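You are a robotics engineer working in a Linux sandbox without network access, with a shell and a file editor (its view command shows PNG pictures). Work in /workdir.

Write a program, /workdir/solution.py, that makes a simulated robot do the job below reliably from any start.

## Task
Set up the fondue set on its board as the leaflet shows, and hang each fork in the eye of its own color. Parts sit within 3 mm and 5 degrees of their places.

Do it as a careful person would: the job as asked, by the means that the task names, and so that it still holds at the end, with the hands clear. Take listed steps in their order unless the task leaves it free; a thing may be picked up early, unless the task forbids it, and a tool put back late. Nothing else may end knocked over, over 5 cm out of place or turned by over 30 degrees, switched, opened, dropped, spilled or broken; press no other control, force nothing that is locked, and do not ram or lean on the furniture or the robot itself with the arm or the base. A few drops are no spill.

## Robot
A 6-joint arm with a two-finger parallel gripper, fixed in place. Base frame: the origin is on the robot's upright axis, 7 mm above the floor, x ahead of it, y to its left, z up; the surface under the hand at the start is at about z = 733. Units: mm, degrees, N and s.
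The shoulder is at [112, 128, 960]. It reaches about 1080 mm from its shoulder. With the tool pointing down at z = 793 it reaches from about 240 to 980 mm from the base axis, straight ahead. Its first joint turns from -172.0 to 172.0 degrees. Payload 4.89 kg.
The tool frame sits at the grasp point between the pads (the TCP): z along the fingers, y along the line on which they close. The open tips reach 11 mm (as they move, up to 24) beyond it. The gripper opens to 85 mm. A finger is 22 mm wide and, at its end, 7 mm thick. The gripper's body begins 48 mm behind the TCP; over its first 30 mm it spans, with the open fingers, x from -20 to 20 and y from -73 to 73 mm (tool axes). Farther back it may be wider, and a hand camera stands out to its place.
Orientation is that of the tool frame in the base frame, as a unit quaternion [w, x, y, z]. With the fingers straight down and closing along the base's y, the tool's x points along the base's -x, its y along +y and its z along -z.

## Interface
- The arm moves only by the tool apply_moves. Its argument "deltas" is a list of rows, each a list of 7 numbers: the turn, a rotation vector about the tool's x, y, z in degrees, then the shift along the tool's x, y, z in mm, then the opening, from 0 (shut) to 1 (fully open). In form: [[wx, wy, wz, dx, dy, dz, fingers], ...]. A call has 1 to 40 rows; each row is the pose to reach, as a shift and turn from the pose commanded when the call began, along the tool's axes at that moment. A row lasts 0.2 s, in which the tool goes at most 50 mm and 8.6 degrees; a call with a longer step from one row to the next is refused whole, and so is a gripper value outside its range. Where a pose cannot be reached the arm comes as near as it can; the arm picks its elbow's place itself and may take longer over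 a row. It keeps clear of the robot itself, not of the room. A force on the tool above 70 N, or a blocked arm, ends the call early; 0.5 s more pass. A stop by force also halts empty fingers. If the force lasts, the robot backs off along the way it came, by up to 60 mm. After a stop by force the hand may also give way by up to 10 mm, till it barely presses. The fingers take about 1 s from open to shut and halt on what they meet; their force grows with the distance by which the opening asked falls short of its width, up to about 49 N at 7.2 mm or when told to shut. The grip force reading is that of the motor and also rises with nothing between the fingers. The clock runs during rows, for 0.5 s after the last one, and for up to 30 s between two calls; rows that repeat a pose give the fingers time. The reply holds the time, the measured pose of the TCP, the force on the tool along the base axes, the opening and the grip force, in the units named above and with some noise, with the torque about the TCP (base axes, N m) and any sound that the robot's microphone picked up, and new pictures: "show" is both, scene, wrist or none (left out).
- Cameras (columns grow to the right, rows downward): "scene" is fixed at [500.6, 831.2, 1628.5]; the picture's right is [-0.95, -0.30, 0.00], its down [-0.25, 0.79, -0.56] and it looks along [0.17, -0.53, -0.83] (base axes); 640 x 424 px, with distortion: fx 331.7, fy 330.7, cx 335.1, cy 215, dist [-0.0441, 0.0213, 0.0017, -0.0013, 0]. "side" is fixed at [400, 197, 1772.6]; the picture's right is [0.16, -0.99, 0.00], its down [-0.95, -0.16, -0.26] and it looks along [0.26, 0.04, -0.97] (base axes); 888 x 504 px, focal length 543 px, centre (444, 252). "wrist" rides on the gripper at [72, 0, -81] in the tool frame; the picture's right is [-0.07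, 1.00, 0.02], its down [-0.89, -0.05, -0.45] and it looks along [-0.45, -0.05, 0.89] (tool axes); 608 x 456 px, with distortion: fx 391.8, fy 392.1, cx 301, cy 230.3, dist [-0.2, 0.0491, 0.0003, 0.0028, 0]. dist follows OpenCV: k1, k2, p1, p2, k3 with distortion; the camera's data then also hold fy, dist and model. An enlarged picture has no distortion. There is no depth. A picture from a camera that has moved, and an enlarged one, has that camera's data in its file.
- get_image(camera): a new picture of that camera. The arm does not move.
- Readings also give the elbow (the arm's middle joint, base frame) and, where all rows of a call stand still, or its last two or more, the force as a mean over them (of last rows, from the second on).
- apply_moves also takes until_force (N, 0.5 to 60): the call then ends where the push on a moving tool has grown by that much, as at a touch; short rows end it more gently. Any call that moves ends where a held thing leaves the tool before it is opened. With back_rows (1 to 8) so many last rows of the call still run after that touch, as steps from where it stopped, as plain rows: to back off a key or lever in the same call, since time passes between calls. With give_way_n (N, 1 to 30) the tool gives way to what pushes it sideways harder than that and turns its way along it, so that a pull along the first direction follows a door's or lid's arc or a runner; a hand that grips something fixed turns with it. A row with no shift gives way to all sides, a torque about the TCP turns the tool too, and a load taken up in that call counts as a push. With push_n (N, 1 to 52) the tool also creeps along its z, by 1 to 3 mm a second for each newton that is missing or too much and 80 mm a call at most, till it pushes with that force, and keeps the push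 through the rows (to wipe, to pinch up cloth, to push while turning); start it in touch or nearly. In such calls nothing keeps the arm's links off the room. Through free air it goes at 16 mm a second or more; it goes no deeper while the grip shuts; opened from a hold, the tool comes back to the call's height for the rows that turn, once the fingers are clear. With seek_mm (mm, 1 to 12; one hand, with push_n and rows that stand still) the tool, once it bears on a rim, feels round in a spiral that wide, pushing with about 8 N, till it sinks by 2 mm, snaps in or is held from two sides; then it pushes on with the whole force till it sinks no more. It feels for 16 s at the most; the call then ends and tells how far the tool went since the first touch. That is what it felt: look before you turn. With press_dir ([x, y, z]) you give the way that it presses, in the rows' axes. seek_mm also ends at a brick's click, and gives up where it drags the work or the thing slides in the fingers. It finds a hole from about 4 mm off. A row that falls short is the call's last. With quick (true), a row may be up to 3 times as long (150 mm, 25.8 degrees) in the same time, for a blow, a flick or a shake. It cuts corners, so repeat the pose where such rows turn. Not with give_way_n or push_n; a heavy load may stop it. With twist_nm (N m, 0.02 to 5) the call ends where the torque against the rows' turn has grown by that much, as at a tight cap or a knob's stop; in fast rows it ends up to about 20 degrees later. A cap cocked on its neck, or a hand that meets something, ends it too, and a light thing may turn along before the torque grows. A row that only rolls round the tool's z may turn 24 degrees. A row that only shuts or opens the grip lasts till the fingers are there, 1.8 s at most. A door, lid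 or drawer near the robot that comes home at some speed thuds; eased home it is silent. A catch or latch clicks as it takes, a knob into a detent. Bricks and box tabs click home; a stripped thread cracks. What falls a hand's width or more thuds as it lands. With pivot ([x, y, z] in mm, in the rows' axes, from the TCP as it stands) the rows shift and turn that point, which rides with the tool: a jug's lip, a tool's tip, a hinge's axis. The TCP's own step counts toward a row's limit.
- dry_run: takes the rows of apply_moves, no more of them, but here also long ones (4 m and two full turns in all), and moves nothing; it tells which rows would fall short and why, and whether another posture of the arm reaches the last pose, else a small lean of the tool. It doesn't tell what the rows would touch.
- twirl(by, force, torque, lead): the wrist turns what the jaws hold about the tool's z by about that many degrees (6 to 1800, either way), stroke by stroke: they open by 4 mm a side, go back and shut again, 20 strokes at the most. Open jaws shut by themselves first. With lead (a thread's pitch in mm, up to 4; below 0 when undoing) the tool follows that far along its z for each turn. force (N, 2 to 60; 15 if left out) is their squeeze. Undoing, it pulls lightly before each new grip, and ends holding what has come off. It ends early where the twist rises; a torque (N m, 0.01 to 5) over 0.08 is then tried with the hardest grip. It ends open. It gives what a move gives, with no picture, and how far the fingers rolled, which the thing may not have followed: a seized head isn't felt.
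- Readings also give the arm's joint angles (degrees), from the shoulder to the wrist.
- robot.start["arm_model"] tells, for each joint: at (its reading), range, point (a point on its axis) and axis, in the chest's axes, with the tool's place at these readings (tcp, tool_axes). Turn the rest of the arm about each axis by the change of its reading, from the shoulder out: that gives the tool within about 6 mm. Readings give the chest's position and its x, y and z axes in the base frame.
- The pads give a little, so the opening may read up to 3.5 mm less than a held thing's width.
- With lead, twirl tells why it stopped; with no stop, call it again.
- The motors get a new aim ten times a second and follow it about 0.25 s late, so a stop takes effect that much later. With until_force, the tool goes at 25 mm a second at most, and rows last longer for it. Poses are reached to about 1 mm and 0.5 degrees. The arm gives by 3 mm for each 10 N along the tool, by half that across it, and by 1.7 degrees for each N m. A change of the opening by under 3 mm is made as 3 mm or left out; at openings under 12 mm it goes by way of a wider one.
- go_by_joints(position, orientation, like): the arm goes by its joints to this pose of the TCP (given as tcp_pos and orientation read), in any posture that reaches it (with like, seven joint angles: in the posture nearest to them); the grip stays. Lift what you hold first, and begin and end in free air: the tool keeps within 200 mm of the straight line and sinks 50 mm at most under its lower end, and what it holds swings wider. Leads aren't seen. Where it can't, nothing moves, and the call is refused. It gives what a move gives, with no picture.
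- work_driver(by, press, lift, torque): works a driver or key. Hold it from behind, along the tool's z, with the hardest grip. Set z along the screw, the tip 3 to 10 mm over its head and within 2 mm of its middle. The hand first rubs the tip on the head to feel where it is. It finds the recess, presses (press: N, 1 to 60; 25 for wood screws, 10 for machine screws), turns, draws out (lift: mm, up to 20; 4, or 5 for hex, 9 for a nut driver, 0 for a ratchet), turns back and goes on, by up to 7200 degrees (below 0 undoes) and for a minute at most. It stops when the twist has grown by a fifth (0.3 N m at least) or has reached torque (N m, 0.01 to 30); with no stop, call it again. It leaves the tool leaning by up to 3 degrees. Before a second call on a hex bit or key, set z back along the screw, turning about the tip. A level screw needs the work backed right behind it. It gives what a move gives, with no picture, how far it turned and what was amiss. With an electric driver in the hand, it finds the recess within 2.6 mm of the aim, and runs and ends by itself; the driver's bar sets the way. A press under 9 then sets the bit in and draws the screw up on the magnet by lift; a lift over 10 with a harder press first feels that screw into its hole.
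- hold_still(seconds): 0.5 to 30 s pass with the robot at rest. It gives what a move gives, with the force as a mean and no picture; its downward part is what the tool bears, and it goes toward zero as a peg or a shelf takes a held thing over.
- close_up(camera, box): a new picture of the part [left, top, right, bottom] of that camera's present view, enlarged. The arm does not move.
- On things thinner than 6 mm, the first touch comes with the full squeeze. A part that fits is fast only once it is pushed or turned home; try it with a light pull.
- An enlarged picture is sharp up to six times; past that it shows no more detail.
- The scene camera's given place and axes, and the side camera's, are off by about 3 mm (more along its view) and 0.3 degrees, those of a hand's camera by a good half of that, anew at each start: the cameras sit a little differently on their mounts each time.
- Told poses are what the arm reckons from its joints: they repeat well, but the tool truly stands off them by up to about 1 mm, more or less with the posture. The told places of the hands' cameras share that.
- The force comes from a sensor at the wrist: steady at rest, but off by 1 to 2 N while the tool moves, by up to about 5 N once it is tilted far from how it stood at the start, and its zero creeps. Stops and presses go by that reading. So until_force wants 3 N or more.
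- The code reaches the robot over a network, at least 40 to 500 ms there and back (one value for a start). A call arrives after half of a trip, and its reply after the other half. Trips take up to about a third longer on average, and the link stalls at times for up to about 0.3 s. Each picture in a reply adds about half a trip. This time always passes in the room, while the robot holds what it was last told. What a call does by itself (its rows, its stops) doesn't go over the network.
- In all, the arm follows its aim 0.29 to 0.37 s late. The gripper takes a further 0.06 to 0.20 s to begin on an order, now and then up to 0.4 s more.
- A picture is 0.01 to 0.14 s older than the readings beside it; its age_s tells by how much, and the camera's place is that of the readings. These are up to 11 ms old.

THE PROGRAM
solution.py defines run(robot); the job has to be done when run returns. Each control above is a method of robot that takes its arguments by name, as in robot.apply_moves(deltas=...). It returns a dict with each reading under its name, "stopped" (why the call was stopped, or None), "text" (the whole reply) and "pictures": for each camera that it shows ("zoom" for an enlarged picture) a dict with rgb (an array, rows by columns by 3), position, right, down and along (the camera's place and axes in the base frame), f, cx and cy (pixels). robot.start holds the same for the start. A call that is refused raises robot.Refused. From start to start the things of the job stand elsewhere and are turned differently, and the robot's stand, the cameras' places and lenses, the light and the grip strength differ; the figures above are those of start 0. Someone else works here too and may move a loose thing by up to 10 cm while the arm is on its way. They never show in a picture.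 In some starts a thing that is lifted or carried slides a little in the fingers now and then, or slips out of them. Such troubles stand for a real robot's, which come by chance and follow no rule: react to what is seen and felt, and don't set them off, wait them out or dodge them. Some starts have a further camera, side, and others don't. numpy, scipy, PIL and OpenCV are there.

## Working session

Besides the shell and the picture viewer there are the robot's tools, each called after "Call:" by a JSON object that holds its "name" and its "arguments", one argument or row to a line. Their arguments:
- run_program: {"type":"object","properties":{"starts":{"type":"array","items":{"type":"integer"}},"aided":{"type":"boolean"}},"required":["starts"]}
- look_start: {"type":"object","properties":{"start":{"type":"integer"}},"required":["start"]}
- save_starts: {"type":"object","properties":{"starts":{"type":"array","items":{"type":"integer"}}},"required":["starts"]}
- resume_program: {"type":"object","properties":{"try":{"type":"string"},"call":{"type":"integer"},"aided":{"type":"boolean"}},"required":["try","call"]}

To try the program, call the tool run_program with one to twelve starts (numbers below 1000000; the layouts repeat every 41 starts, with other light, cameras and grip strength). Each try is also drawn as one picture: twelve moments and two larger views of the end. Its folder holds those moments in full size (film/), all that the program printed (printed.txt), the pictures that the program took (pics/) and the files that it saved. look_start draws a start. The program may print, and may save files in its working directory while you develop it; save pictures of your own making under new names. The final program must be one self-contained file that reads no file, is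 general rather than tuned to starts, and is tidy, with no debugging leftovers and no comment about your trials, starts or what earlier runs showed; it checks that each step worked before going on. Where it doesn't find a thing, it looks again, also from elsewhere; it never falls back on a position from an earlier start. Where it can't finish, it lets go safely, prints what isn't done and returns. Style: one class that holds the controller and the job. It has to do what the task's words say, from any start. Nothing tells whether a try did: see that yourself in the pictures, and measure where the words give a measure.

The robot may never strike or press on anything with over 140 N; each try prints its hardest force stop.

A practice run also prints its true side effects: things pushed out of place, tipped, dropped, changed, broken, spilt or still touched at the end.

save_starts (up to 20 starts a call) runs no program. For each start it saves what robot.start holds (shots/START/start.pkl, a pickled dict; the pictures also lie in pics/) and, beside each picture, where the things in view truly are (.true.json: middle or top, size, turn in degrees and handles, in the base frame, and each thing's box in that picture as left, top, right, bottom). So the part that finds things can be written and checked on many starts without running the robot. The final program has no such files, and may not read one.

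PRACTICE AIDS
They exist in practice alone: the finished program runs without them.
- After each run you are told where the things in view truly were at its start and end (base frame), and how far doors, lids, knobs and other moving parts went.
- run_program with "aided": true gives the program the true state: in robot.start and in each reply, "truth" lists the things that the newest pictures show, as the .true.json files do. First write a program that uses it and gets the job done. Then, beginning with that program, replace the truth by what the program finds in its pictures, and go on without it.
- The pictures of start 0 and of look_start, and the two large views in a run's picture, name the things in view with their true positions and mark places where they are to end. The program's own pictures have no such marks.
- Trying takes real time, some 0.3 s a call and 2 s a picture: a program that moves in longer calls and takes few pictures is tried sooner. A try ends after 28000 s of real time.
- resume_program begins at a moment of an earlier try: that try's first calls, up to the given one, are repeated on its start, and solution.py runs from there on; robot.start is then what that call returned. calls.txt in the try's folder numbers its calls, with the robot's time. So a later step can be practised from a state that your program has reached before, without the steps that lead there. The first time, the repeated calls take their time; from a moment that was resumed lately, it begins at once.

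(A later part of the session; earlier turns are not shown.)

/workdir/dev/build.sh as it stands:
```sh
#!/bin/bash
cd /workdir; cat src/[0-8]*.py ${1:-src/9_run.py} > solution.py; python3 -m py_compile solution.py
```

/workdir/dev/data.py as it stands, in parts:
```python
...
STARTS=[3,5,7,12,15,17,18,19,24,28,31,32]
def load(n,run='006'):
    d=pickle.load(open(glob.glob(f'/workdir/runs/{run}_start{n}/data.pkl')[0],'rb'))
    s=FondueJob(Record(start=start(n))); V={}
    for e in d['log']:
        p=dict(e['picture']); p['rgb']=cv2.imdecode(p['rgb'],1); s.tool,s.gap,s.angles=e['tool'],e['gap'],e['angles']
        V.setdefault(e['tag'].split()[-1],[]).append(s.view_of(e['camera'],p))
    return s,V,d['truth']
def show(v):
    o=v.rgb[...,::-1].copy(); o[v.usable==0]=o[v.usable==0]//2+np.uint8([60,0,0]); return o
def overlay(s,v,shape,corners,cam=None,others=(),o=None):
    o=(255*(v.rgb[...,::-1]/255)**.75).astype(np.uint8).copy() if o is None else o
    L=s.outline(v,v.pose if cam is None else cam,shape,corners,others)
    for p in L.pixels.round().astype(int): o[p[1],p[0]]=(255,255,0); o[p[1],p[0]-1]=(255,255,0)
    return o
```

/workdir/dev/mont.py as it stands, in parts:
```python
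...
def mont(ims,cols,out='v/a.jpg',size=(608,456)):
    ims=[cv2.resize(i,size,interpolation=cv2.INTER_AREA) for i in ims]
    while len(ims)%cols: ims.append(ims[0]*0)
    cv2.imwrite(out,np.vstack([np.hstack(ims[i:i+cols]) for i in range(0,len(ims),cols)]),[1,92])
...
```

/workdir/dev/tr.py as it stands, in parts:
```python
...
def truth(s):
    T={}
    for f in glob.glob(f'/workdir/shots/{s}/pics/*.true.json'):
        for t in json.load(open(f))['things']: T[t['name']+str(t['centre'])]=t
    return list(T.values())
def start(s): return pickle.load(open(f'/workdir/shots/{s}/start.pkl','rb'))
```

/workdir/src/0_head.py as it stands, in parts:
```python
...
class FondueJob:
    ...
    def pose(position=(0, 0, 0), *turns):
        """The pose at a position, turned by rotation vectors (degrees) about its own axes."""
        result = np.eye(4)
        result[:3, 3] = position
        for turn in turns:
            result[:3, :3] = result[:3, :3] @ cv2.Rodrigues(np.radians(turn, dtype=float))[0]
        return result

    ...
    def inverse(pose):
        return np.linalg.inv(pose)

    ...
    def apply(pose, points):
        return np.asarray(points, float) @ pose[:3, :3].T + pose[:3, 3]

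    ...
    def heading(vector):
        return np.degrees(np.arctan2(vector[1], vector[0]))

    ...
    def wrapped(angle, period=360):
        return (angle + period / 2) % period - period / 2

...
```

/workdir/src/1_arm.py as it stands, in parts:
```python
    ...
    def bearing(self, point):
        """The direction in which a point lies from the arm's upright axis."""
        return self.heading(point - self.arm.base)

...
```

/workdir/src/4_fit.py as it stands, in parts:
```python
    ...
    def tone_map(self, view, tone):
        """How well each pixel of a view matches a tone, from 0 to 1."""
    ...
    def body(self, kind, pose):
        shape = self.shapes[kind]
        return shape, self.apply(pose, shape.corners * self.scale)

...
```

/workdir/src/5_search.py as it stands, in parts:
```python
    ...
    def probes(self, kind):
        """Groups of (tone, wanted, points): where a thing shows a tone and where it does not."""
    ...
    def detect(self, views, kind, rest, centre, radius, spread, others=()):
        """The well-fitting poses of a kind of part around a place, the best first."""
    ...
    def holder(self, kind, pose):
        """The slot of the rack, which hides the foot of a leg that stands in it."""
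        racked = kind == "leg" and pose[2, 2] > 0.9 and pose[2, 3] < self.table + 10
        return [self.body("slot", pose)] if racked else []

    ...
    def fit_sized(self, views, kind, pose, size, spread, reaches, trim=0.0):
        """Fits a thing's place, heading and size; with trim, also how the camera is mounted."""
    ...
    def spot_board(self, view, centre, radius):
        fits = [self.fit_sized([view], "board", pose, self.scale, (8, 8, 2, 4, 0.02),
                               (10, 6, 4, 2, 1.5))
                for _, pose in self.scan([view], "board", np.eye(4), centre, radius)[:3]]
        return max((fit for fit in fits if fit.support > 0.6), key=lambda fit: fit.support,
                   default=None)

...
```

```bash
cd /workdir && cat src/4_fit.py src/5_search.py
```

```text
    # ------------------------------------------------------------------ fitting shapes to views

    def tone_map(self, view, tone):
        """How well each pixel of a view matches a tone, from 0 to 1."""
        if tone not in view.maps:
            smooth = cv2.GaussianBlur(view.rgb.astype(np.float32), (0, 0), 0.8)
            hue, saturation, value = cv2.split(cv2.cvtColor(smooth, cv2.COLOR_RGB2HSV))
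            level = max(float(np.percentile(value[::4, ::4], 65)), 40)
            if tone == "rgb":
                result = smooth / level
            elif tone == "vivid":
                result = np.max([self.tone_map(view, colour) for colour in self.COLOURS], 0)
            elif tone == "edge":
                slope = np.linalg.norm(np.gradient(smooth / level, axis=(0, 1)), axis=(0, 3))
                width = int(2 * view.lens[0, 0] / abs(view.pose[2, 3] - self.table)) | 1
                result = np.clip(cv2.dilate(slope, np.ones((width, width))) / 0.05 - 0.3, 0, 1)
            elif tone in ("dark", "light", "steel"):
                around = cv2.blur(cv2.dilate(cv2.blur(value, (5, 5)), np.ones((61, 61))), (61, 61))
                share = value / np.clip(around, 0.6 * level, 1.1 * level)
                result = (np.clip((0.75 - share if tone == "dark" else share - 0.55) / 0.25, 0, 1)
                          * np.clip((0.55 - saturation) / 0.2, 0, 1))
            else:
                middle, width, least = self.HUES[tone]
                result = (np.clip(3 - 3 * np.abs(self.wrapped(hue - middle)) / width, 0, 1)
                          * np.clip((saturation - least) / 0.15, 0, 1)
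                          * np.clip((value * saturation / level - 0.08) / 0.08, 0, 1))
            view.maps[tone] = result.astype(np.float32)
        return view.maps[tone]

    def paint(self, view, camera, bodies):
        """A picture of the bodies, given as (shape, corners), with a number for each tone."""
        polygons, depths, tones = [], [], []
        size = np.array(view.usable.shape[::-1])
        for shape, corners in bodies:
            flat = self.project(view, corners, camera)[shape.faces]
            local = self.apply(self.inverse(camera), corners)[shape.faces]
            shown = (self.facing(flat) & (local[..., 2].min(1) > 10)
                     & np.all((flat.max(1) > 0) & (flat.min(1) < size), 1))
            polygons.extend((flat[shown] * 16).round().astype(np.int32))
            depths.extend(np.linalg.norm(local[shown].mean(1), axis=1))
            tones.extend(shape.tones[shown].tolist())
        labels = np.zeros(view.usable.shape, np.uint8)
        for i in np.argsort(depths)[::-1]:
            cv2.fillConvexPoly(labels, polygons[i], tones[i], cv2.LINE_8, 4)
        return labels

    @staticmethod
    def facing(quads):
        a, b = quads[:, 2] - quads[:, 0], quads[:, 3] - quads[:, 1]
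        return a[:, 0] * b[:, 1] - a[:, 1] * b[:, 0] < -1e-6

    def outline(self, view, camera, shape, corners, others):
        """Points along the visible outline of a shape, with their outward normals."""
        flat = self.project(view, corners, camera)
        front = self.facing(flat[shape.faces])
        left, right = front[shape.edges[:, 2]], front[shape.edges[:, 3]]
        chosen = (left != right) | (shape.creases & left)
        ends = np.where(left[:, None], shape.edges[:, :2], shape.edges[:, 1::-1])[chosen]
        spans = flat[ends[:, 1]] - flat[ends[:, 0]]
        lengths = np.minimum(np.linalg.norm(spans, axis=1), 2000)
        total = np.cumsum(lengths)
        spacing = np.clip(lengths.sum() / 300, 1.5, 5)
        marks = np.arange(spacing / 2, lengths.sum() - 1e-3, spacing)
        edge = np.searchsorted(total, marks)
        share = (1 - (total[edge] - marks) / lengths[edge])[:, None]
        ends = ends[edge]
        pixels = self.project(view, corners[ends[:, 0]] * (1 - share)
                              + corners[ends[:, 1]] * share, camera)
        normals = spans[edge, ::-1] * (-1, 1) / np.linalg.norm(spans[edge], axis=1, keepdims=True)
        tones = shape.tones[shape.edges[chosen, 2]][edge]
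        labels = self.paint(view, camera, [(shape, corners), *others])
        keep = self.sample(labels, (pixels - 1.2 * normals).round()) == tones
        for offset in (2, 3.5):
            keep &= (shape.creases[chosen][edge]
                     | (self.sample(labels, (pixels + offset * normals).round()) != tones))
        for offset in (-4, 4):
            keep &= self.sample(view.usable, (pixels + offset * normals).round()) > 0
        return Record(ends=ends[keep], share=share[keep], pixels=pixels[keep],
                      normals=normals[keep], tones=tones[keep], spacing=spacing)

    def find_edges(self, view, line, reach):
        """For each point of an outline: how far off the picture's edge lies, and its strength."""
        steps = np.arange(-int(reach) - 4, int(reach) + 5)
        spots = line.pixels[:, None] + steps[:, None] * line.normals[:, None]
        along = line.normals[:, None, ::-1] * (1.2, -1.2)
        colours = sum(self.sample(self.tone_map(view, "rgb"), spots + side * along)
                      for side in (-1, 0, 1)) / 3
        slope = np.gradient(colours, axis=1)
        strength = np.linalg.norm(slope, axis=2)
        weight = np.ones_like(strength)
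        for index in np.unique(line.tones):
            rows, tone = line.tones == index, self.TONES[index]
            if tone == "dark":
                strength[rows] = np.maximum(np.gradient(colours[rows].max(2), axis=1), 0) * 1.5
            elif tone != "steel":
                match = self.sample(self.tone_map(view, tone), spots[rows])
                weight[rows] = np.clip(0.1 + np.roll(match, 2, 1)
                                       - 0.7 * np.roll(match, -3, 1), 0.02, 1)
        usable = ndimage.minimum_filter1d(self.sample(view.usable, spots.round()), 7, axis=1)
        before, after = np.roll(strength, 1, 1), np.roll(strength, -1, 1)
        peaks = (strength >= before) & (strength > after) & (np.abs(steps) <= reach) & (usable > 0)
        rated = strength * weight * peaks
        best = np.arange(len(spots)), np.argmax(np.sqrt(rated) * np.exp(-(steps / reach) ** 2), 1)
        curve = np.maximum(2 * strength[best] - before[best] - after[best], 1e-6)
        fraction = np.clip((after[best] - before[best]) / (2 * curve), -0.5, 0.5)
        return steps[best[1]] + fraction, rated[best]

    def adjust(self, views, shape, model, spread, reaches, others=()):
        """Finds the numbers with which a model's outline lies on the edges in the views.

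        The model turns the numbers into the shape's corners and the cameras' poses. The numbers
        are expected within spread of zero, and edges are sought over the reaches (mm) in turn.
        """
        spread = np.asarray(spread, float)
        basis = np.diag(spread)[spread > 0]
        state, normal = np.zeros(len(basis)), np.eye(len(basis))
        nothing = Record(values=0 * spread, doubt=spread, support=0.0, supports=[0.0] * len(views),
                         seen=[0.0] * len(views))

        def offsets(state):
            corners, cameras = model(state @ basis)
            return np.concatenate([
                np.sum((self.project(view, corners[line.ends[:, 0]] * (1 - line.share)
                                     + corners[line.ends[:, 1]] * line.share, camera)
                        - line.pixels) * line.normals, 1)
                for view, camera, line in zip(views, cameras, lines)])

        for reach in reaches:
            corners, cameras = model(state @ basis)
            lines = [self.outline(view, camera, shape, corners, others)
                     for view, camera in zip(views, cameras)]
            counts = [len(line.pixels) for line in lines]
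            if sum(counts) < 12:
                return nothing
            sizes = [max(self.pixel_size(view, corners.mean(0)), 0.04) for view in views]
            found, strength = np.concatenate(
                [self.find_edges(view, line, np.clip(reach / size, 2.5, 60))
                 for view, line, size in zip(views, lines, sizes) if len(line.pixels)], axis=1)
            size = np.repeat(sizes, counts)
            trust = np.clip(strength / 0.05 - 0.1, 0, 1)
            probe = offsets(state)
            slopes = np.stack([offsets(state + 1e-3 * unit) - probe
                               for unit in np.eye(len(state))], 1) / 1e-3
            change = np.zeros_like(state)
            for slack in (1, 0.6, 0.4, 0.3, 0.25):
                misfit = found - slopes @ change
                weight = trust / (1 + (misfit / np.maximum(slack * reach / size, 0.7)) ** 2) ** 2
                weighted = slopes.T * weight / (1 + 0.15 / size) ** 2
                normal = weighted @ slopes + np.eye(len(state))
                change = np.linalg.solve(normal, weighted @ found - state)
            state = state + change
        good = (np.abs(found - slopes @ change) < 0.8 + 0.3 / size) & (strength > 0.02)
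        return Record(values=state @ basis, support=good.mean(),
                      doubt=np.sqrt(np.diag(np.linalg.inv(normal))) @ basis,
                      supports=[part.mean() if len(part) else 0.0
                                for part in np.split(good, np.cumsum(counts)[:-1])],
                      seen=[len(line.pixels) * line.spacing * size
                            for line, size in zip(lines, sizes)])

    def body(self, kind, pose):
        shape = self.shapes[kind]
        return shape, self.apply(pose, shape.corners * self.scale)

    def fit(self, views, kind, pose, spread, reaches, others=(), axes=None):
        """Refines a part's pose by shifts and turns, within spread, along the given axes."""
        if axes is None:
            axes = self.pose(pose[:3, 3])
        local = self.inverse(axes) @ pose

        def moved(values):
            return axes @ self.pose(values[:3], values[3:]) @ local

        def model(values):
            return self.body(kind, moved(values))[1], [view.pose for view in views]

        result = self.adjust(views, self.shapes[kind], model, spread, reaches, others)
        result.pose = moved(result.values)
        return result

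    # ------------------------------------------------------------------ finding things in views

    def probes(self, kind):
        """Groups of (tone, wanted, points): where a thing shows a tone and where it does not."""
        def circle(radius, height, count=12):
            return radius * self.direction(np.arange(count) * 360 / count + 15) + height * Z

        grid = self.box_corners
        if kind.endswith("fork"):
            colour = kind.split()[0]
            return [(colour, True, grid((0, -3, 3), (0,), (28, 5, 16, 40, 51))),
                    (colour, False, grid((-16, 16), (0,), (10, 28, 46))),
                    (colour, False, grid((0,), (0,), (-10, -14))),
                    (colour, False, grid((0,), (0,), (66, 70))),
                    ("edge", True, grid((0,), (0,), range(-70, -15, 9)))]
        if kind == "leaflet":
            def sheet(*spots):
                return [(u, v * 0.5, v * 0.866) for u, v in spots]
            return [("red", True, sheet((88, 60), (88, 34), (77, 48), (102, 48))),
                    ("red", True, sheet((-107, 72), (-54, 146), (43, 152))),
                    ("wood", True, sheet((123, 68), (123, 28), (67, 74), (-162, 212), (-96, 24))),
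                    ("light", True, sheet((25, 56), (175, 48), (-25, 48), (-167, 48), (167, 80),
                                          (40, 18), (163, 24), (-15, 160), (-150, 162)))]
        return {
            "board": [("wood", True, grid((10, -105, 50), (0, -70, 70), (16,))),
                      ("wood", False, np.r_[grid((-90, 0, 90), (-115, 115), (0,)),
                                            grid((-150, 150), (-50, 50), (0,))]),
                      ("vivid", True, [eye + x * X for eye in self.EYES for x in (-8, 8)]),
                      ("dark", True, [self.SEAT + r * self.direction(angle) + 28 * Z
                                      for angle in self.SOCKETS for r in (44, 52, 60)])],
            "cup": [("edge", True, circle(25.5, 28, 20)), ("light", True, circle(13, 28, 6)),
                    ("edge", False, circle(42, 28)), ("wood", False, circle(18, 28, 6)),
                    ("vivid", False, circle(18, 28, 6))],
            "cover": [("dark", True, circle(23, 17)), ("light", True, circle(3, 17, 4)),
                      ("dark", False, circle(36, 12))],
            "ring": [("dark", True, circle(52, 8, 20)), ("dark", False, circle(36, 8)),
                     ("dark", False, circle(68, 8))],
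            "pot": [("red", True, circle(56, 55)), ("red", False, circle(84, 50)),
                    ("red", True, grid((80, 95, 108, 118), (0,), (50,))),
                    ("red", False, grid((100, 115), (-22, 22), (50,)))],
            "lid": [("dark", True, circle(5, 33, 4)), ("red", True, circle(55, 10)),
                    ("red", False, circle(70, 9))],
            "leg": [("dark", True, grid((0, -9, 9), (0,), (66, 52))),
                    ("dark", True, grid((0, -9, 9), (0,), (38, 24))),
                    ("dark", False, grid((-20, 20), (0,), (50, 75))),
                    ("dark", False, grid((-6, 6), (-12, 12), (78,))),
                    ("dark", False, grid((-9, 9), (0,), (92,)))]}[kind]

    def rate(self, views, probes, spots, turns):
        """How well the probes match with a thing at each spot and turn, from 0 to 1."""
        cosine, sine = np.cos(np.radians(turns))[:, None], np.sin(np.radians(turns))[:, None]
        scores = np.ones(len(spots))
        for tone, wanted, points in probes:
            live = scores > 0.1
            x, y, z = points.T
            places = spots[live, None] + np.stack(
                [cosine[live] * x - sine[live] * y, sine[live] * x + cosine[live] * y,
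                 z + 0 * sine[live]], -1)
            hits = seen = 0
            for view in views:
                pixels = self.project(view, places)
                usable = self.sample(view.usable, pixels)
                match = self.sample(self.tone_map(view, tone), pixels)
                hits = hits + ((match if wanted else 1 - match) * usable).sum(1)
                seen = seen + usable.sum(1)
            scores[live] *= hits / np.maximum(seen, 0.7 * len(points))
            scores[~live] = 0
        return scores

    def scan(self, views, kind, rest, centre, radius, size=None):
        """The likeliest poses, with their scores, of a thing that lies on the table as in rest."""
        grid = {"board": 8, "leaflet": 10, "pot": 6, "lid": 5, "cup": 2}.get(kind, 3)
        stride = 360 if kind in self.ROUND else 4 if kind in ("board", "leaflet") else 10
        probes = [(tone, wanted, self.apply(rest, np.multiply(points, size or self.scale)))
                  for tone, wanted, points in self.probes(kind)]
        anchor = probes[0][2][0] * (1, 1, 0)
        probes = [(tone, wanted, points - anchor) for tone, wanted, points in probes]
        steps = np.arange(-radius, radius + grid, grid)
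        spots = np.stack(np.meshgrid(centre[0] + steps, centre[1] + steps, self.table), -1)
        spots = spots.reshape(-1, 3)
        spots = spots[np.abs(np.hypot(*(spots - self.arm.base)[:, :2].T) - 750) < 470]
        first = [(*probes[0][:2], probes[0][2][:1])]
        spots = spots[self.rate(views, first, spots, np.zeros(len(spots))) > 0.4]
        turns = np.arange(0, 360, stride)
        table = np.array([self.rate(views, probes, spots, np.full(len(spots), turn))
                          for turn in turns])
        scores, turns = table.max(0), turns[table.argmax(0)]
        around = self.box_corners(*[np.linspace(-1, 1, 7)] * 3)
        found = []
        while len(found) < 7 and len(spots) and scores.max() > 0.1:
            best = scores.argmax()
            near = spots[best] + around * (grid, grid, 0)
            swung = turns[best] + around[:, 2] * (stride % 360)
            fine = self.rate(views, probes, near, swung)
            weights = (fine / fine.max()) ** 20
            pose = self.pose(np.average(near, 0, weights), np.average(swung, 0, weights) * Z)
            found.append((fine.max(), pose @ self.pose(-anchor) @ rest))
            scores[np.linalg.norm(spots - spots[best], axis=1) < 12 + 3 * grid] = 0
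        return sorted(found, key=lambda item: -item[0])

    def detect(self, views, kind, rest, centre, radius, spread, others=()):
        """The well-fitting poses of a kind of part around a place, the best first."""
        found = []
        for score, pose in self.scan(views, kind, rest, centre, radius):
            if self.behind_leaflet(pose[:3, 3]):
                continue
            hiding = [*others, *self.holder(kind, pose)]
            result = self.fit(views, kind, pose, spread, (6, 4, 2, 1), hiding)
            result.score = score * result.support
            if result.support > 0.45 and result.score > 0.17:
                found.append(result)
        return sorted(found, key=lambda result: -result.score)

    def holder(self, kind, pose):
        """The slot of the rack, which hides the foot of a leg that stands in it."""
        racked = kind == "leg" and pose[2, 2] > 0.9 and pose[2, 3] < self.table + 10
        return [self.body("slot", pose)] if racked else []

    def behind_leaflet(self, point):
        if self.leaflet is None:
            return False
        x, y, _ = self.apply(self.inverse(self.leaflet.pose), point)
        return y > 0 and abs(x) < 200 * self.leaflet.size + 0.3 * y

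    def fit_sized(self, views, kind, pose, size, spread, reaches, trim=0.0):
        """Fits a thing's place, heading and size; with trim, also how the camera is mounted."""
        shape = self.shapes[kind]

        def unpack(values):
            return (pose @ self.pose(values[:3], values[3] * Z), size + values[4],
                    self.pose(values[5:8], values[8:]))

        def model(values):
            place, scale, change = unpack(values)
            return self.apply(place, shape.corners * scale), [view.pose @ change for view in views]

        spread = np.r_[spread, trim * np.array([1.5, 1.5, 2, 0.15, 0.15, 0.15])]
        result = self.adjust(views, shape, model, spread, reaches)
        result.pose, result.size, result.trim = unpack(result.values)
        return result

    def spot_leaflet(self, views):
        found = [(score, size, pose) for size in (0.96, 1.01, 1.06, 1.11)
                 for score, pose in self.scan(views, "leaflet", np.eye(4), self.board[:3, 3], 450,
                                              size)[:1] if score > 0.25]
        fits = [(score, self.fit_sized(views, "leaflet", pose, size, (15, 15, 0, 5, 0.06),
                                       (10, 6, 4, 2))) for score, size, pose in found]
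        return max(fits, key=lambda item: item[0] * item[1].support, default=(0, None))[1]

    def spot_board(self, view, centre, radius):
        fits = [self.fit_sized([view], "board", pose, self.scale, (8, 8, 2, 4, 0.02),
                               (10, 6, 4, 2, 1.5))
                for _, pose in self.scan([view], "board", np.eye(4), centre, radius)[:3]]
        return max((fit for fit in fits if fit.support > 0.6), key=lambda fit: fit.support,
                   default=None)

    def read_eyes(self, views):
        """The colours of the eyes, in the order of EYES."""
        ring = 9.5 * self.direction(np.arange(0, 360, 30))

        def match(eye, colour):
            points = self.apply(self.board, (eye + ring) * self.scale)
            return sum(self.sample(self.tone_map(view, colour), self.project(view, points)).mean()
                       for view in views)

        return max(itertools.permutations(self.COLOURS),
                   key=lambda order: sum(map(match, self.EYES, order)))
```

```bash
cd /workdir && cat dev/off_tail.py dev/collect_tail.py dev/data.py dev/tr.py dev/t2.py
```

```text
    ROUND = ("cup", "cover", "ring", "lid")
    def __init__(self, robot):
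        self.robot = robot
        self.arm = self.read_arm(robot.start)
        self.note(robot.start)
        self.aim, self.opening = self.tool.copy(), self.FULL_GAP
        self.mount = self.inverse(self.tool) @ self.camera_pose(robot.start["pictures"]["wrist"])
        self.trim = {camera: np.eye(4) for camera in robot.start["pictures"]}
        self.shapes=self.all_shapes(); self.scale=.96; self.table=740; self.leaflet=None
    def __init__(self, robot):
        self.robot = robot
        self.arm = self.read_arm(robot.start)
        self.note(robot.start)
        self.aim, self.opening = self.tool.copy(), self.FULL_GAP
        self.mount = self.inverse(self.tool) @ self.camera_pose(robot.start["pictures"]["wrist"])
        self.trim = {camera: np.eye(4) for camera in robot.start["pictures"]}
import pickle
class Dev(FondueJob):
    def view_of(s,camera,picture):
        p=dict(picture); p['rgb']=cv2.imencode('.png',picture['rgb'])[1]
        s.log.append(dict(tag=s.tag,camera=camera,picture=p,tool=s.tool,gap=s.gap,angles=s.angles))
        return super().view_of(camera,picture)
    def go(s,goal):
        a=s.angles; b=s.joints(goal,3)
        n=int(max(np.abs(a-b).max()/4,np.linalg.norm((goal-s.aim)[:3,3])/35))+1
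        why=s.follow([s.skeleton(a+(b-a)*(i+1)/n)[0] for i in range(n)])
        if why or np.abs(b-s.angles).max()>1: print('go',why,(b-s.angles).round(1))
def run(robot):
    s=Dev(robot); s.log=[]; T={}
    class R:
        start=robot.start
        def __getattr__(_,n):
            def f(**k):
                r=getattr(robot,n)(**k)
                for t in r.get('truth') or []: T[t['name']+str(t['centre'])]=t
                return r
            return f
    s.robot=R()
    for t in robot.start['truth']: T[t['name']+str(t['centre'])]=t
    get=lambda n:[t for t in T.values() if n in t['name']]
    b=get('board')[0]; s.table=b['foot_top_z'][0]; c=np.array(b['centre']); c[2]=s.table
    B=s.pose(c,b['yaw']*Z)
    s.line(s.shifted(s.aim,Z*max(0,s.table+300-s.aim[2,3])))
    feat=s.apply(B,np.r_[s.box_corners((-95,20),(-40,65),(14,36)),s.box_corners((82,108),(-70,70),(110,))])
    for sw in (0,-70,70):
        s.go(s.viewpoint(c+50*Z,sw,slant=20)); s.tag='board'; s.close_up(feat,10)
    for cam in('scene','side'):
        s.tag='board'; s.close_up(feat,20,cam)
    side=s.direction(s.bearing(c)+90)
    for d in(-280,0,280):
        s.go(s.viewpoint(c+d*side,0,420,slant=22)); s.tag='survey'; s.picture()
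    for n in ('fondue pot','pot lid','burner cup','burner cover','fondue fork','stand ring','stand leg'):
        P=np.array([t['centre'] for t in get(n)])
        for sw in ((0,50) if n in('stand leg','fondue pot') else (0,)):
            s.go(s.viewpoint(P.mean(0),sw)); s.tag=n; s.close_up(P,{'fondue pot':110,'stand leg':55}.get(n,80))
    pickle.dump(dict(log=s.log,truth=list(T.values())),open('data.pkl','wb'))
import sys,glob,pickle,time; sys.path[:0]=['/workdir','/workdir/dev']
from solution import *; from tr import start
from mont import mont
np.set_printoptions(suppress=True,precision=2,linewidth=200)
STARTS=[3,5,7,12,15,17,18,19,24,28,31,32]
def load(n,run='006'):
    d=pickle.load(open(glob.glob(f'/workdir/runs/{run}_start{n}/data.pkl')[0],'rb'))
    s=FondueJob(Record(start=start(n))); V={}
    for e in d['log']:
        p=dict(e['picture']); p['rgb']=cv2.imdecode(p['rgb'],1); s.tool,s.gap,s.angles=e['tool'],e['gap'],e['angles']
        V.setdefault(e['tag'].split()[-1],[]).append(s.view_of(e['camera'],p))
    return s,V,d['truth']
def show(v):
    o=v.rgb[...,::-1].copy(); o[v.usable==0]=o[v.usable==0]//2+np.uint8([60,0,0]); return o
def overlay(s,v,shape,corners,cam=None,others=(),o=None):
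    o=(255*(v.rgb[...,::-1]/255)**.75).astype(np.uint8).copy() if o is None else o
    L=s.outline(v,v.pose if cam is None else cam,shape,corners,others)
    for p in L.pixels.round().astype(int): o[p[1],p[0]]=(255,255,0); o[p[1],p[0]-1]=(255,255,0)
    return o
import json,pickle,glob,numpy as np,cv2
def truth(s):
    T={}
    for f in glob.glob(f'/workdir/shots/{s}/pics/*.true.json'):
        for t in json.load(open(f))['things']: T[t['name']+str(t['centre'])]=t
    return list(T.values())
def start(s): return pickle.load(open(f'/workdir/shots/{s}/start.pkl','rb'))
from data import *
L=pickle.load(open('dev/leaflets.pkl','rb'))
def centre(s,kind,P):
    c={'cup':(0,0,14),'cover':(0,0,8.7),'ring':(0,0,8),'pot':(32,0,31.5),'lid':(0,0,19.5),'leg':(0,0,40)}.get(kind,(0,0,-18)); return s.apply(P,np.array(c)*s.scale)
res={}
for n in STARTS:
    s,V,T=load(n); b=[t for t in T if 'board' in t['name']][0]; t0=time.time()
    r=s.spot_board(V['board'][0],b['centre'],60); r=s.fit_sized(V['board'][:3],'board',r.pose,r.size,(8,8,8,2,.03),(10,6,4,2,1,.7),1)
    s.board,s.scale,s.table=r.pose,r.size,r.pose[2,3]
    for vs in V.values():
        for v in vs:
            if v.camera=='wrist': v.pose=v.pose@r.trim
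    sc=s.view_of('scene',start(n)['pictures']['scene']); l=s.spot_leaflet(V['survey']+[sc])
    print(n,round(r.support,2),''.join(c[0] for c in s.read_eyes(V['board'][:3])),round(l.support,2),(l.pose[:2,3]-L[n][:2]).round(),round(s.wrapped(s.heading(l.pose[:,0])-L[n][2])),round(l.size*400-L[n][4]),end=' ')
    for kind in ['cup','cover','ring','pot','lid','leg']+[c+' fork' for c in s.COLOURS]:
        tt=[t for t in T if t['name'].replace('fondue ','').endswith(kind)]; fork='fork' in kind
        rest=s.pose(20.5*s.scale*Z,90*X) if fork else s.pose(5*s.scale*Z*(kind=='leg'))
        for tag,c,rad in(('survey',b['centre'],650),(kind.split()[-1],tt[0]['centre'],130)):
            F=s.detect(V[tag],kind,rest,c,rad,(5,5,1 if fork else 0,0,0,0 if kind in s.ROUND else 8))
            d=np.array([[np.linalg.norm(centre(s,kind,f.pose)[:2]-t['centre'][:2]) for t in tt] for f in F]).reshape(-1,len(tt))
            for j in range(len(tt)):
                ok=[i for i in range(len(F)) if d[i,j]<5]; bad=max([F[i].score for i in range(len(F)) if d[i].min()>12],default=0)
                if not ok or bad>F[ok[0]].score: print('MISS',kind,tag,ok and round(F[ok[0]].score,2),round(bad,2),end='; ')
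                else: res.setdefault((kind,tag=='survey'),[]).append([F[ok[0]].score,F[ok[0]].support,d[ok[0],j],bad])
    print(round(time.time()-t0),'s')
for k,v in res.items(): v=np.array(v); print(k,'score',v[:,0].min().round(2),'sup',v[:,1].min().round(2),'err',v[:,2].max().round(1),'bad',v[:,3].max().round(2))
```

View /workdir/start0/pics/000_side.png

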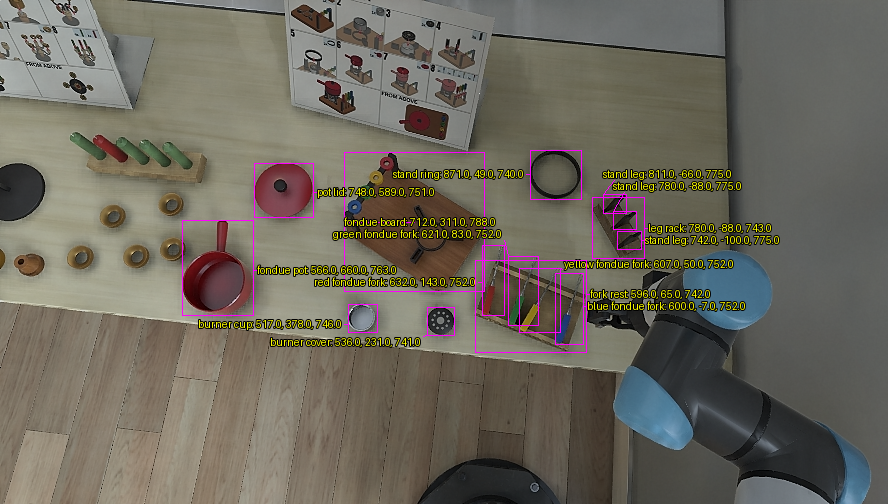

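View /workdir/start0/pics/000_scene.png

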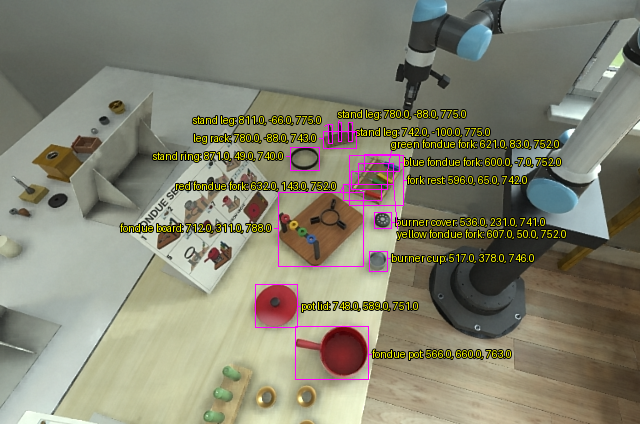

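```bash
cd /workdir && ls runs v pics | head -80 && cat dev/mont.py && python3 -c "
import sys; sys.path[:0]=['dev']
from tr import *
for t in truth(0): print(t)
s=start(0); print(s.keys()); print(s['text'])
"
```

```text
pics:

runs:
003_start0
004_start0
005_start0
006_start12
006_start15
006_start17
006_start18
006_start19
006_start24
006_start28
006_start3
006_start31
006_start32
006_start5
006_start7
007_start0
008_start0

v:
a.jpg
b.jpg
c.jpg
import sys,pickle,cv2,numpy as np
def load(f):
    if f.endswith('.pkl'):
        p=pickle.load(open(f,'rb')); p=p.get('pictures',{'a':p}); return list(p.values())[0]['rgb'][...,::-1]
    return cv2.imread(f)
def mont(ims,cols,out='v/a.jpg',size=(608,456)):
    ims=[cv2.resize(i,size,interpolation=cv2.INTER_AREA) for i in ims]
    while len(ims)%cols: ims.append(ims[0]*0)
    cv2.imwrite(out,np.vstack([np.hstack(ims[i:i+cols]) for i in range(0,len(ims),cols)]),[1,92])
if __name__=='__main__':
    d=sys.argv[1]; cols=int(sys.argv[2])
    g=lambda i:(255*(i/255.)**0.7).astype(np.uint8)
    mont([g(load(f'{d}/{n}'+('' if '.' in n else '.pkl')))[::-1,::-1] for n in sys.argv[3:]],cols)
{'name': 'fondue board', 'centre': [712.0, 311.0, 788.0], 'size': [237.0, 170.0, 110.0], 'yaw': 66.0, 'tilt': 0, 'foot_top_z': [733.0, 843.0], 'box': [278, 192, 363, 266]}
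{'name': 'burner cup', 'centre': [517.0, 378.0, 746.0], 'size': [51.0, 51.0, 27.0], 'yaw': -168.0, 'tilt': 0, 'foot_top_z': [733.0, 759.0], 'box': [369, 251, 387, 271]}
{'name': 'burner cover', 'centre': [536.0, 231.0, 741.0], 'size': [51.0, 51.0, 17.0], 'yaw': 95.0, 'tilt': 0, 'foot_top_z': [733.0, 749.0], 'box': [374, 212, 391, 228]}
{'name': 'stand leg', 'centre': [742.0, -100.0, 775.0], 'size': [23.0, 6.0, 76.0], 'yaw': 122.0, 'tilt': 0, 'foot_top_z': [738.0, 813.0], 'box': [348, 122, 352, 141]}
{'name': 'stand leg', 'centre': [780.0, -88.0, 775.0], 'size': [23.0, 6.0, 76.0], 'yaw': 124.0, 'tilt': 0, 'foot_top_z': [738.0, 813.0], 'box': [338, 122, 341, 141]}
{'name': 'stand leg', 'centre': [811.0, -66.0, 775.0], 'size': [23.0, 6.0, 76.0], 'yaw': 124.0, 'tilt': 0, 'foot_top_z': [738.0, 813.0], 'box': [328, 124, 332, 143]}
{'name': 'stand ring', 'centre': [871.0, 49.0, 740.0], 'size': [102.0, 102.0, 15.0], 'yaw': -106.0, 'tilt': 0, 'foot_top_z': [733.0, 748.0], 'box': [290, 147, 319, 170]}
{'name': 'fondue pot', 'centre': [566.0, 660.0, 763.0], 'size': [177.0, 116.0, 60.0], 'yaw': -172.0, 'tilt': 0, 'foot_top_z': [733.0, 792.0], 'box': [295, 326, 368, 379]}
{'name': 'pot lid', 'centre': [748.0, 589.0, 751.0], 'size': [117.0, 117.0, 37.0], 'yaw': 85.0, 'tilt': 0, 'foot_top_z': [733.0, 770.0], 'box': [255, 284, 297, 327]}
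{'name': 'green fondue fork', 'centre': [621.0, 83.0, 752.0], 'size': [12.0, 12.0, 142.0], 'yaw': -103.0, 'tilt': 90, 'foot_top_z': [746.0, 758.0], 'box': [351, 171, 387, 189]}
{'name': 'red fondue fork', 'centre': [632.0, 143.0, 752.0], 'size': [12.0, 12.0, 142.0], 'yaw': -95.0, 'tilt': 90, 'foot_top_z': [746.0, 758.0], 'box': [343, 184, 381, 200]}
{'name': 'blue fondue fork', 'centre': [600.0, -7.0, 752.0], 'size': [12.0, 12.0, 142.0], 'yaw': -103.0, 'tilt': 90, 'foot_top_z': [746.0, 758.0], 'box': [364, 154, 399, 171]}
{'name': 'yellow fondue fork', 'centre': [607.0, 50.0, 752.0], 'size': [12.0, 12.0, 142.0], 'yaw': -113.0, 'tilt': 90, 'foot_top_z': [746.0, 758.0], 'box': [358, 163, 393, 184]}
{'name': 'fork rest', 'centre': [596.0, 65.0, 742.0], 'size': [186.0, 117.0, 18.0], 'yaw': -103.0, 'tilt': 0, 'foot_top_z': [733.0, 750.0], 'box': [349, 155, 403, 205]}
{'name': 'leg rack', 'centre': [780.0, -88.0, 743.0], 'size': [114.0, 53.0, 21.0], 'yaw': 34.0, 'tilt': 0, 'foot_top_z': [733.0, 754.0], 'box': [323, 131, 356, 148]}
dict_keys(['stopped', 'text', 'time', 'tcp_pos', 'orientation', 'contact_force', 'torque', 'finger_gap', 'grasp_force', 'joint angles', 'elbow', 'chest position', 'chest axes', 'pictures', 'arm_model'])
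time: 0.0
tcp_pos: [544.1, -51.9, 978.6]
orientation: [0.0, 0.0, 1.0, 0.0]
contact_force: [0.0, 0.0, 0.0]
torque: [0.0, 0.0, 0.0]
finger_gap: 85.1
grasp_force: 0.0
joint angles: [-22.1, 1.7, 0.0, 113.1, 114.8, 90.0, -22.1]
elbow: [73.9, 2.1, 1384.8]
chest position: [0.1, 0.1, 960.1]
chest axes: [[1.0, 0.0002, 0.0], [-0.0002, 1.0, 0.0], [0.0, 0.0, 1.0]]
```

```bash
cd /workdir && dev/build.sh dev/off_tail.py && cat > dev/t3.py <<'E'
from data import *
ims=[]
for n in (3,5,15,18):
    s,V,T=load(n); ims+= [show(V['leg'][0]),show(V['leg'][1]),show(V['survey'][0])]
mont(ims,3,size=(456,342))
from tr import truth
L=pickle.load(open('dev/leaflets.pkl','rb'))
R={}
for n in range(40):
    T=truth(n); b=np.array([t for t in T if 'board' in t['name']][0]['centre']); F=s.pose(b,L[n][2]*Z); G=s.pose(b,s.bearing(b)*Z)
    for t in T: R.setdefault(t['name'].split()[-1],[]).append(np.r_[s.apply(s.inverse(F),t['centre'])[:2],s.apply(s.inverse(G),t['centre'])[:2]])
    R.setdefault('scenecam',[]).append(np.r_[s.apply(s.inverse(F),start(n)['pictures']['scene']['position']),0])
    R.setdefault('r,tableyaw-bearing,side',[]).append([np.hypot(*(b-s.arm.base)[:2]),s.wrapped(L[n][2]+90-s.bearing(b)),'side' in start(n)['pictures']])
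for k,v in R.items(): print(k,np.min(v,0).round(),np.max(v,0).round())
E
python3 dev/t3.py
```

```text
board [-0. -0. -0. -0.] [0. 0. 0. 0.]
cup [-223. -258. -231. -103.] [173. 173. 211. 253.]
cover [-233. -217. -213. -165.] [208.  67. 142. 250.]
leg [ 270. -139. -219. -483.] [ 469.  259.  110. -278.]
ring [ 145.  -98. -310. -424.] [ 509.  187.   68. -154.]
pot [-407. -208. -225. -227.] [278. 155. 269. 414.]
lid [-354. -219. -210. -252.] [286. 163. 242. 369.]
fork [-402. -216. -346. -347.] [416. 170. 254. 433.]
rest [ 198. -208. -316. -273.] [ 357.  -17. -147. -145.]
rack [ 309.  -99. -181. -422.] [ 405.  221.   23. -304.]
scenecam [-1269.  -829.   556.     0.] [ 415.  620. 1447.    0.]
r,tableyaw-bearing,side [561. -36.   1.] [887.   1.   1.]
pan [-590. -162. -168.  490.] [-491.  -12.   41.  588.]
candle [-396.  105.  145.  383.] [-396.  105.  145.  383.]
```

View /workdir/v/a.jpg

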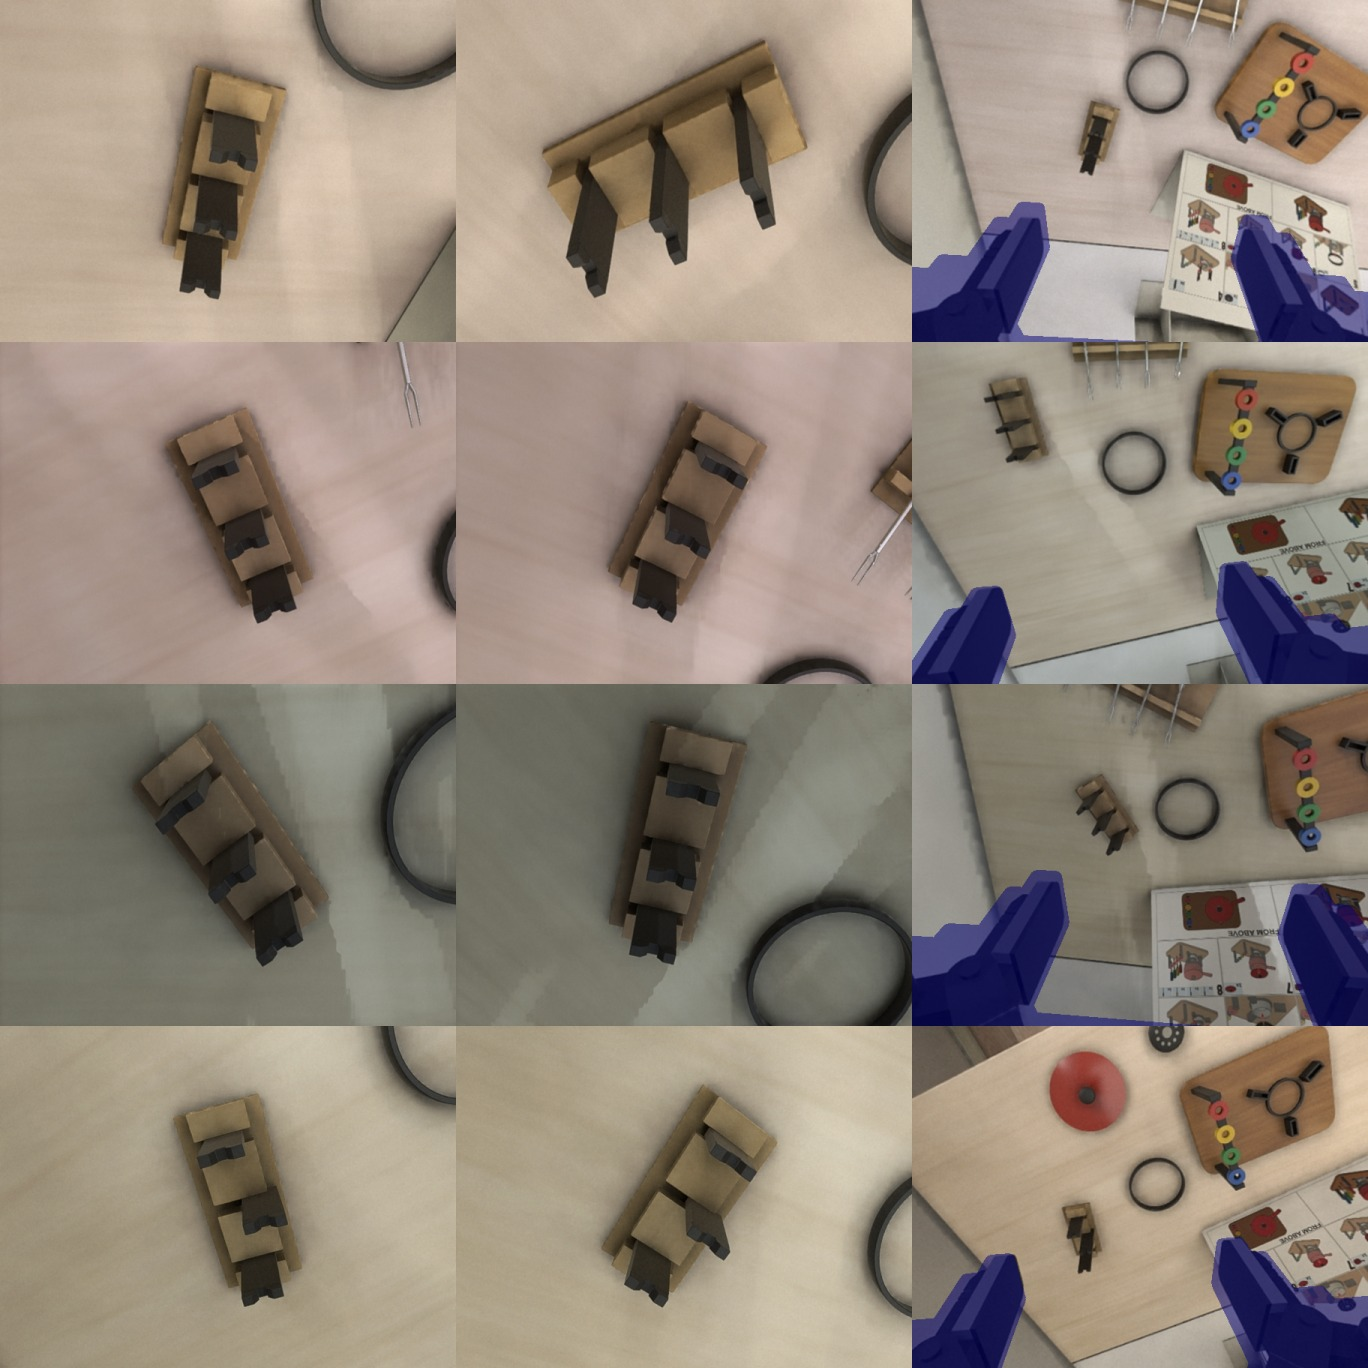

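```bash
cd /workdir && cat >> dev/data.py <<'E'
def calibrated(n):
    s,V,T=load(n); b=[t for t in T if 'board' in t['name']][0]
    r=s.spot_board(V['board'][0],b['centre'],60); r=s.fit_sized(V['board'][:3],'board',r.pose,r.size,(8,8,8,2,.03),(10,6,4,2,1,.7),1)
    s.board,s.scale,s.table=r.pose,r.size,r.pose[2,3]
    for vs in V.values():
        for v in vs:
            if v.camera=='wrist': v.pose=v.pose@r.trim
    return s,V,T
E
cat > dev/t3.py <<'E'
from data import *
ims=[]
for n in STARTS:
    s,V,T=calibrated(n); tt=np.array([t['centre']+[t['yaw']] for t in T if t['name']=='stand leg'])
    F=s.detect(V['leg'],'leg',s.pose(5*s.scale*Z),tt.mean(0),90,(5,5,0,0,0,15))
    out=[]
    for f in F:
        d=np.linalg.norm(tt[:,:2]-f.pose[:2,3],axis=1); j=d.argmin(); out.append('%d:%.1f/%d s%.2f u%.2f'%(j,d[j],s.wrapped(s.heading(f.pose[:,0])-tt[j,3],180),f.score,f.support))
    print(n,' | '.join(out))
    if n in(3,5,15,18):
      for v in V['leg']:
        o=None
        for f in F: o=overlay(s,v,*s.body('leg',f.pose),others=s.holder('leg',f.pose),o=o)
        ims+=[o[:,100:500],cv2.cvtColor((s.tone_map(v,s.probes('leg')[0][0])*255).astype(np.uint8),cv2.COLOR_GRAY2BGR)[:,100:500]]
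mont(ims,4,size=(300,342))
E
python3 dev/t3.py
```

```text
3 0:0.8/0 s0.54 u0.83 | 2:0.7/0 s0.45 u0.90 | 2:12.3/-86 s0.36 u0.47
5 2:0.6/0 s0.59 u0.92 | 0:0.7/0 s0.37 u0.76
7 0:0.8/0 s0.60 u0.92 | 2:0.6/0 s0.59 u0.95 | 1:0.1/0 s0.48 u0.93
12 0:0.7/0 s0.54 u0.79 | 2:0.5/0 s0.38 u0.82 | 1:0.8/0 s0.33 u0.81
15 2:0.7/0 s0.58 u0.86 | 0:0.9/0 s0.34 u0.76
17 0:0.9/0 s0.53 u0.78 | 1:2.1/1 s0.51 u0.70 | 2:1.7/0 s0.41 u0.71
18 2:0.5/0 s0.59 u0.92 | 1:1.3/0 s0.56 u0.92 | 0:0.5/0 s0.37 u0.77
19 2:1.2/0 s0.61 u0.90 | 0:1.0/0 s0.58 u0.77 | 1:0.5/0 s0.49 u0.89
24 0:1.0/0 s0.63 u0.79 | 1:0.2/0 s0.52 u0.93 | 2:0.4/-1 s0.43 u0.95
28 1:0.7/0 s0.56 u0.79 | 2:1.6/0 s0.45 u0.91 | 0:0.6/0 s0.41 u0.65
31 2:0.2/0 s0.65 u0.91 | 0:0.7/0 s0.52 u0.75 | 1:0.7/0 s0.51 u0.88
32 1:0.8/0 s0.66 u0.89 | 2:0.9/0 s0.58 u0.94 | 0:1.6/0 s0.46 u0.72
```

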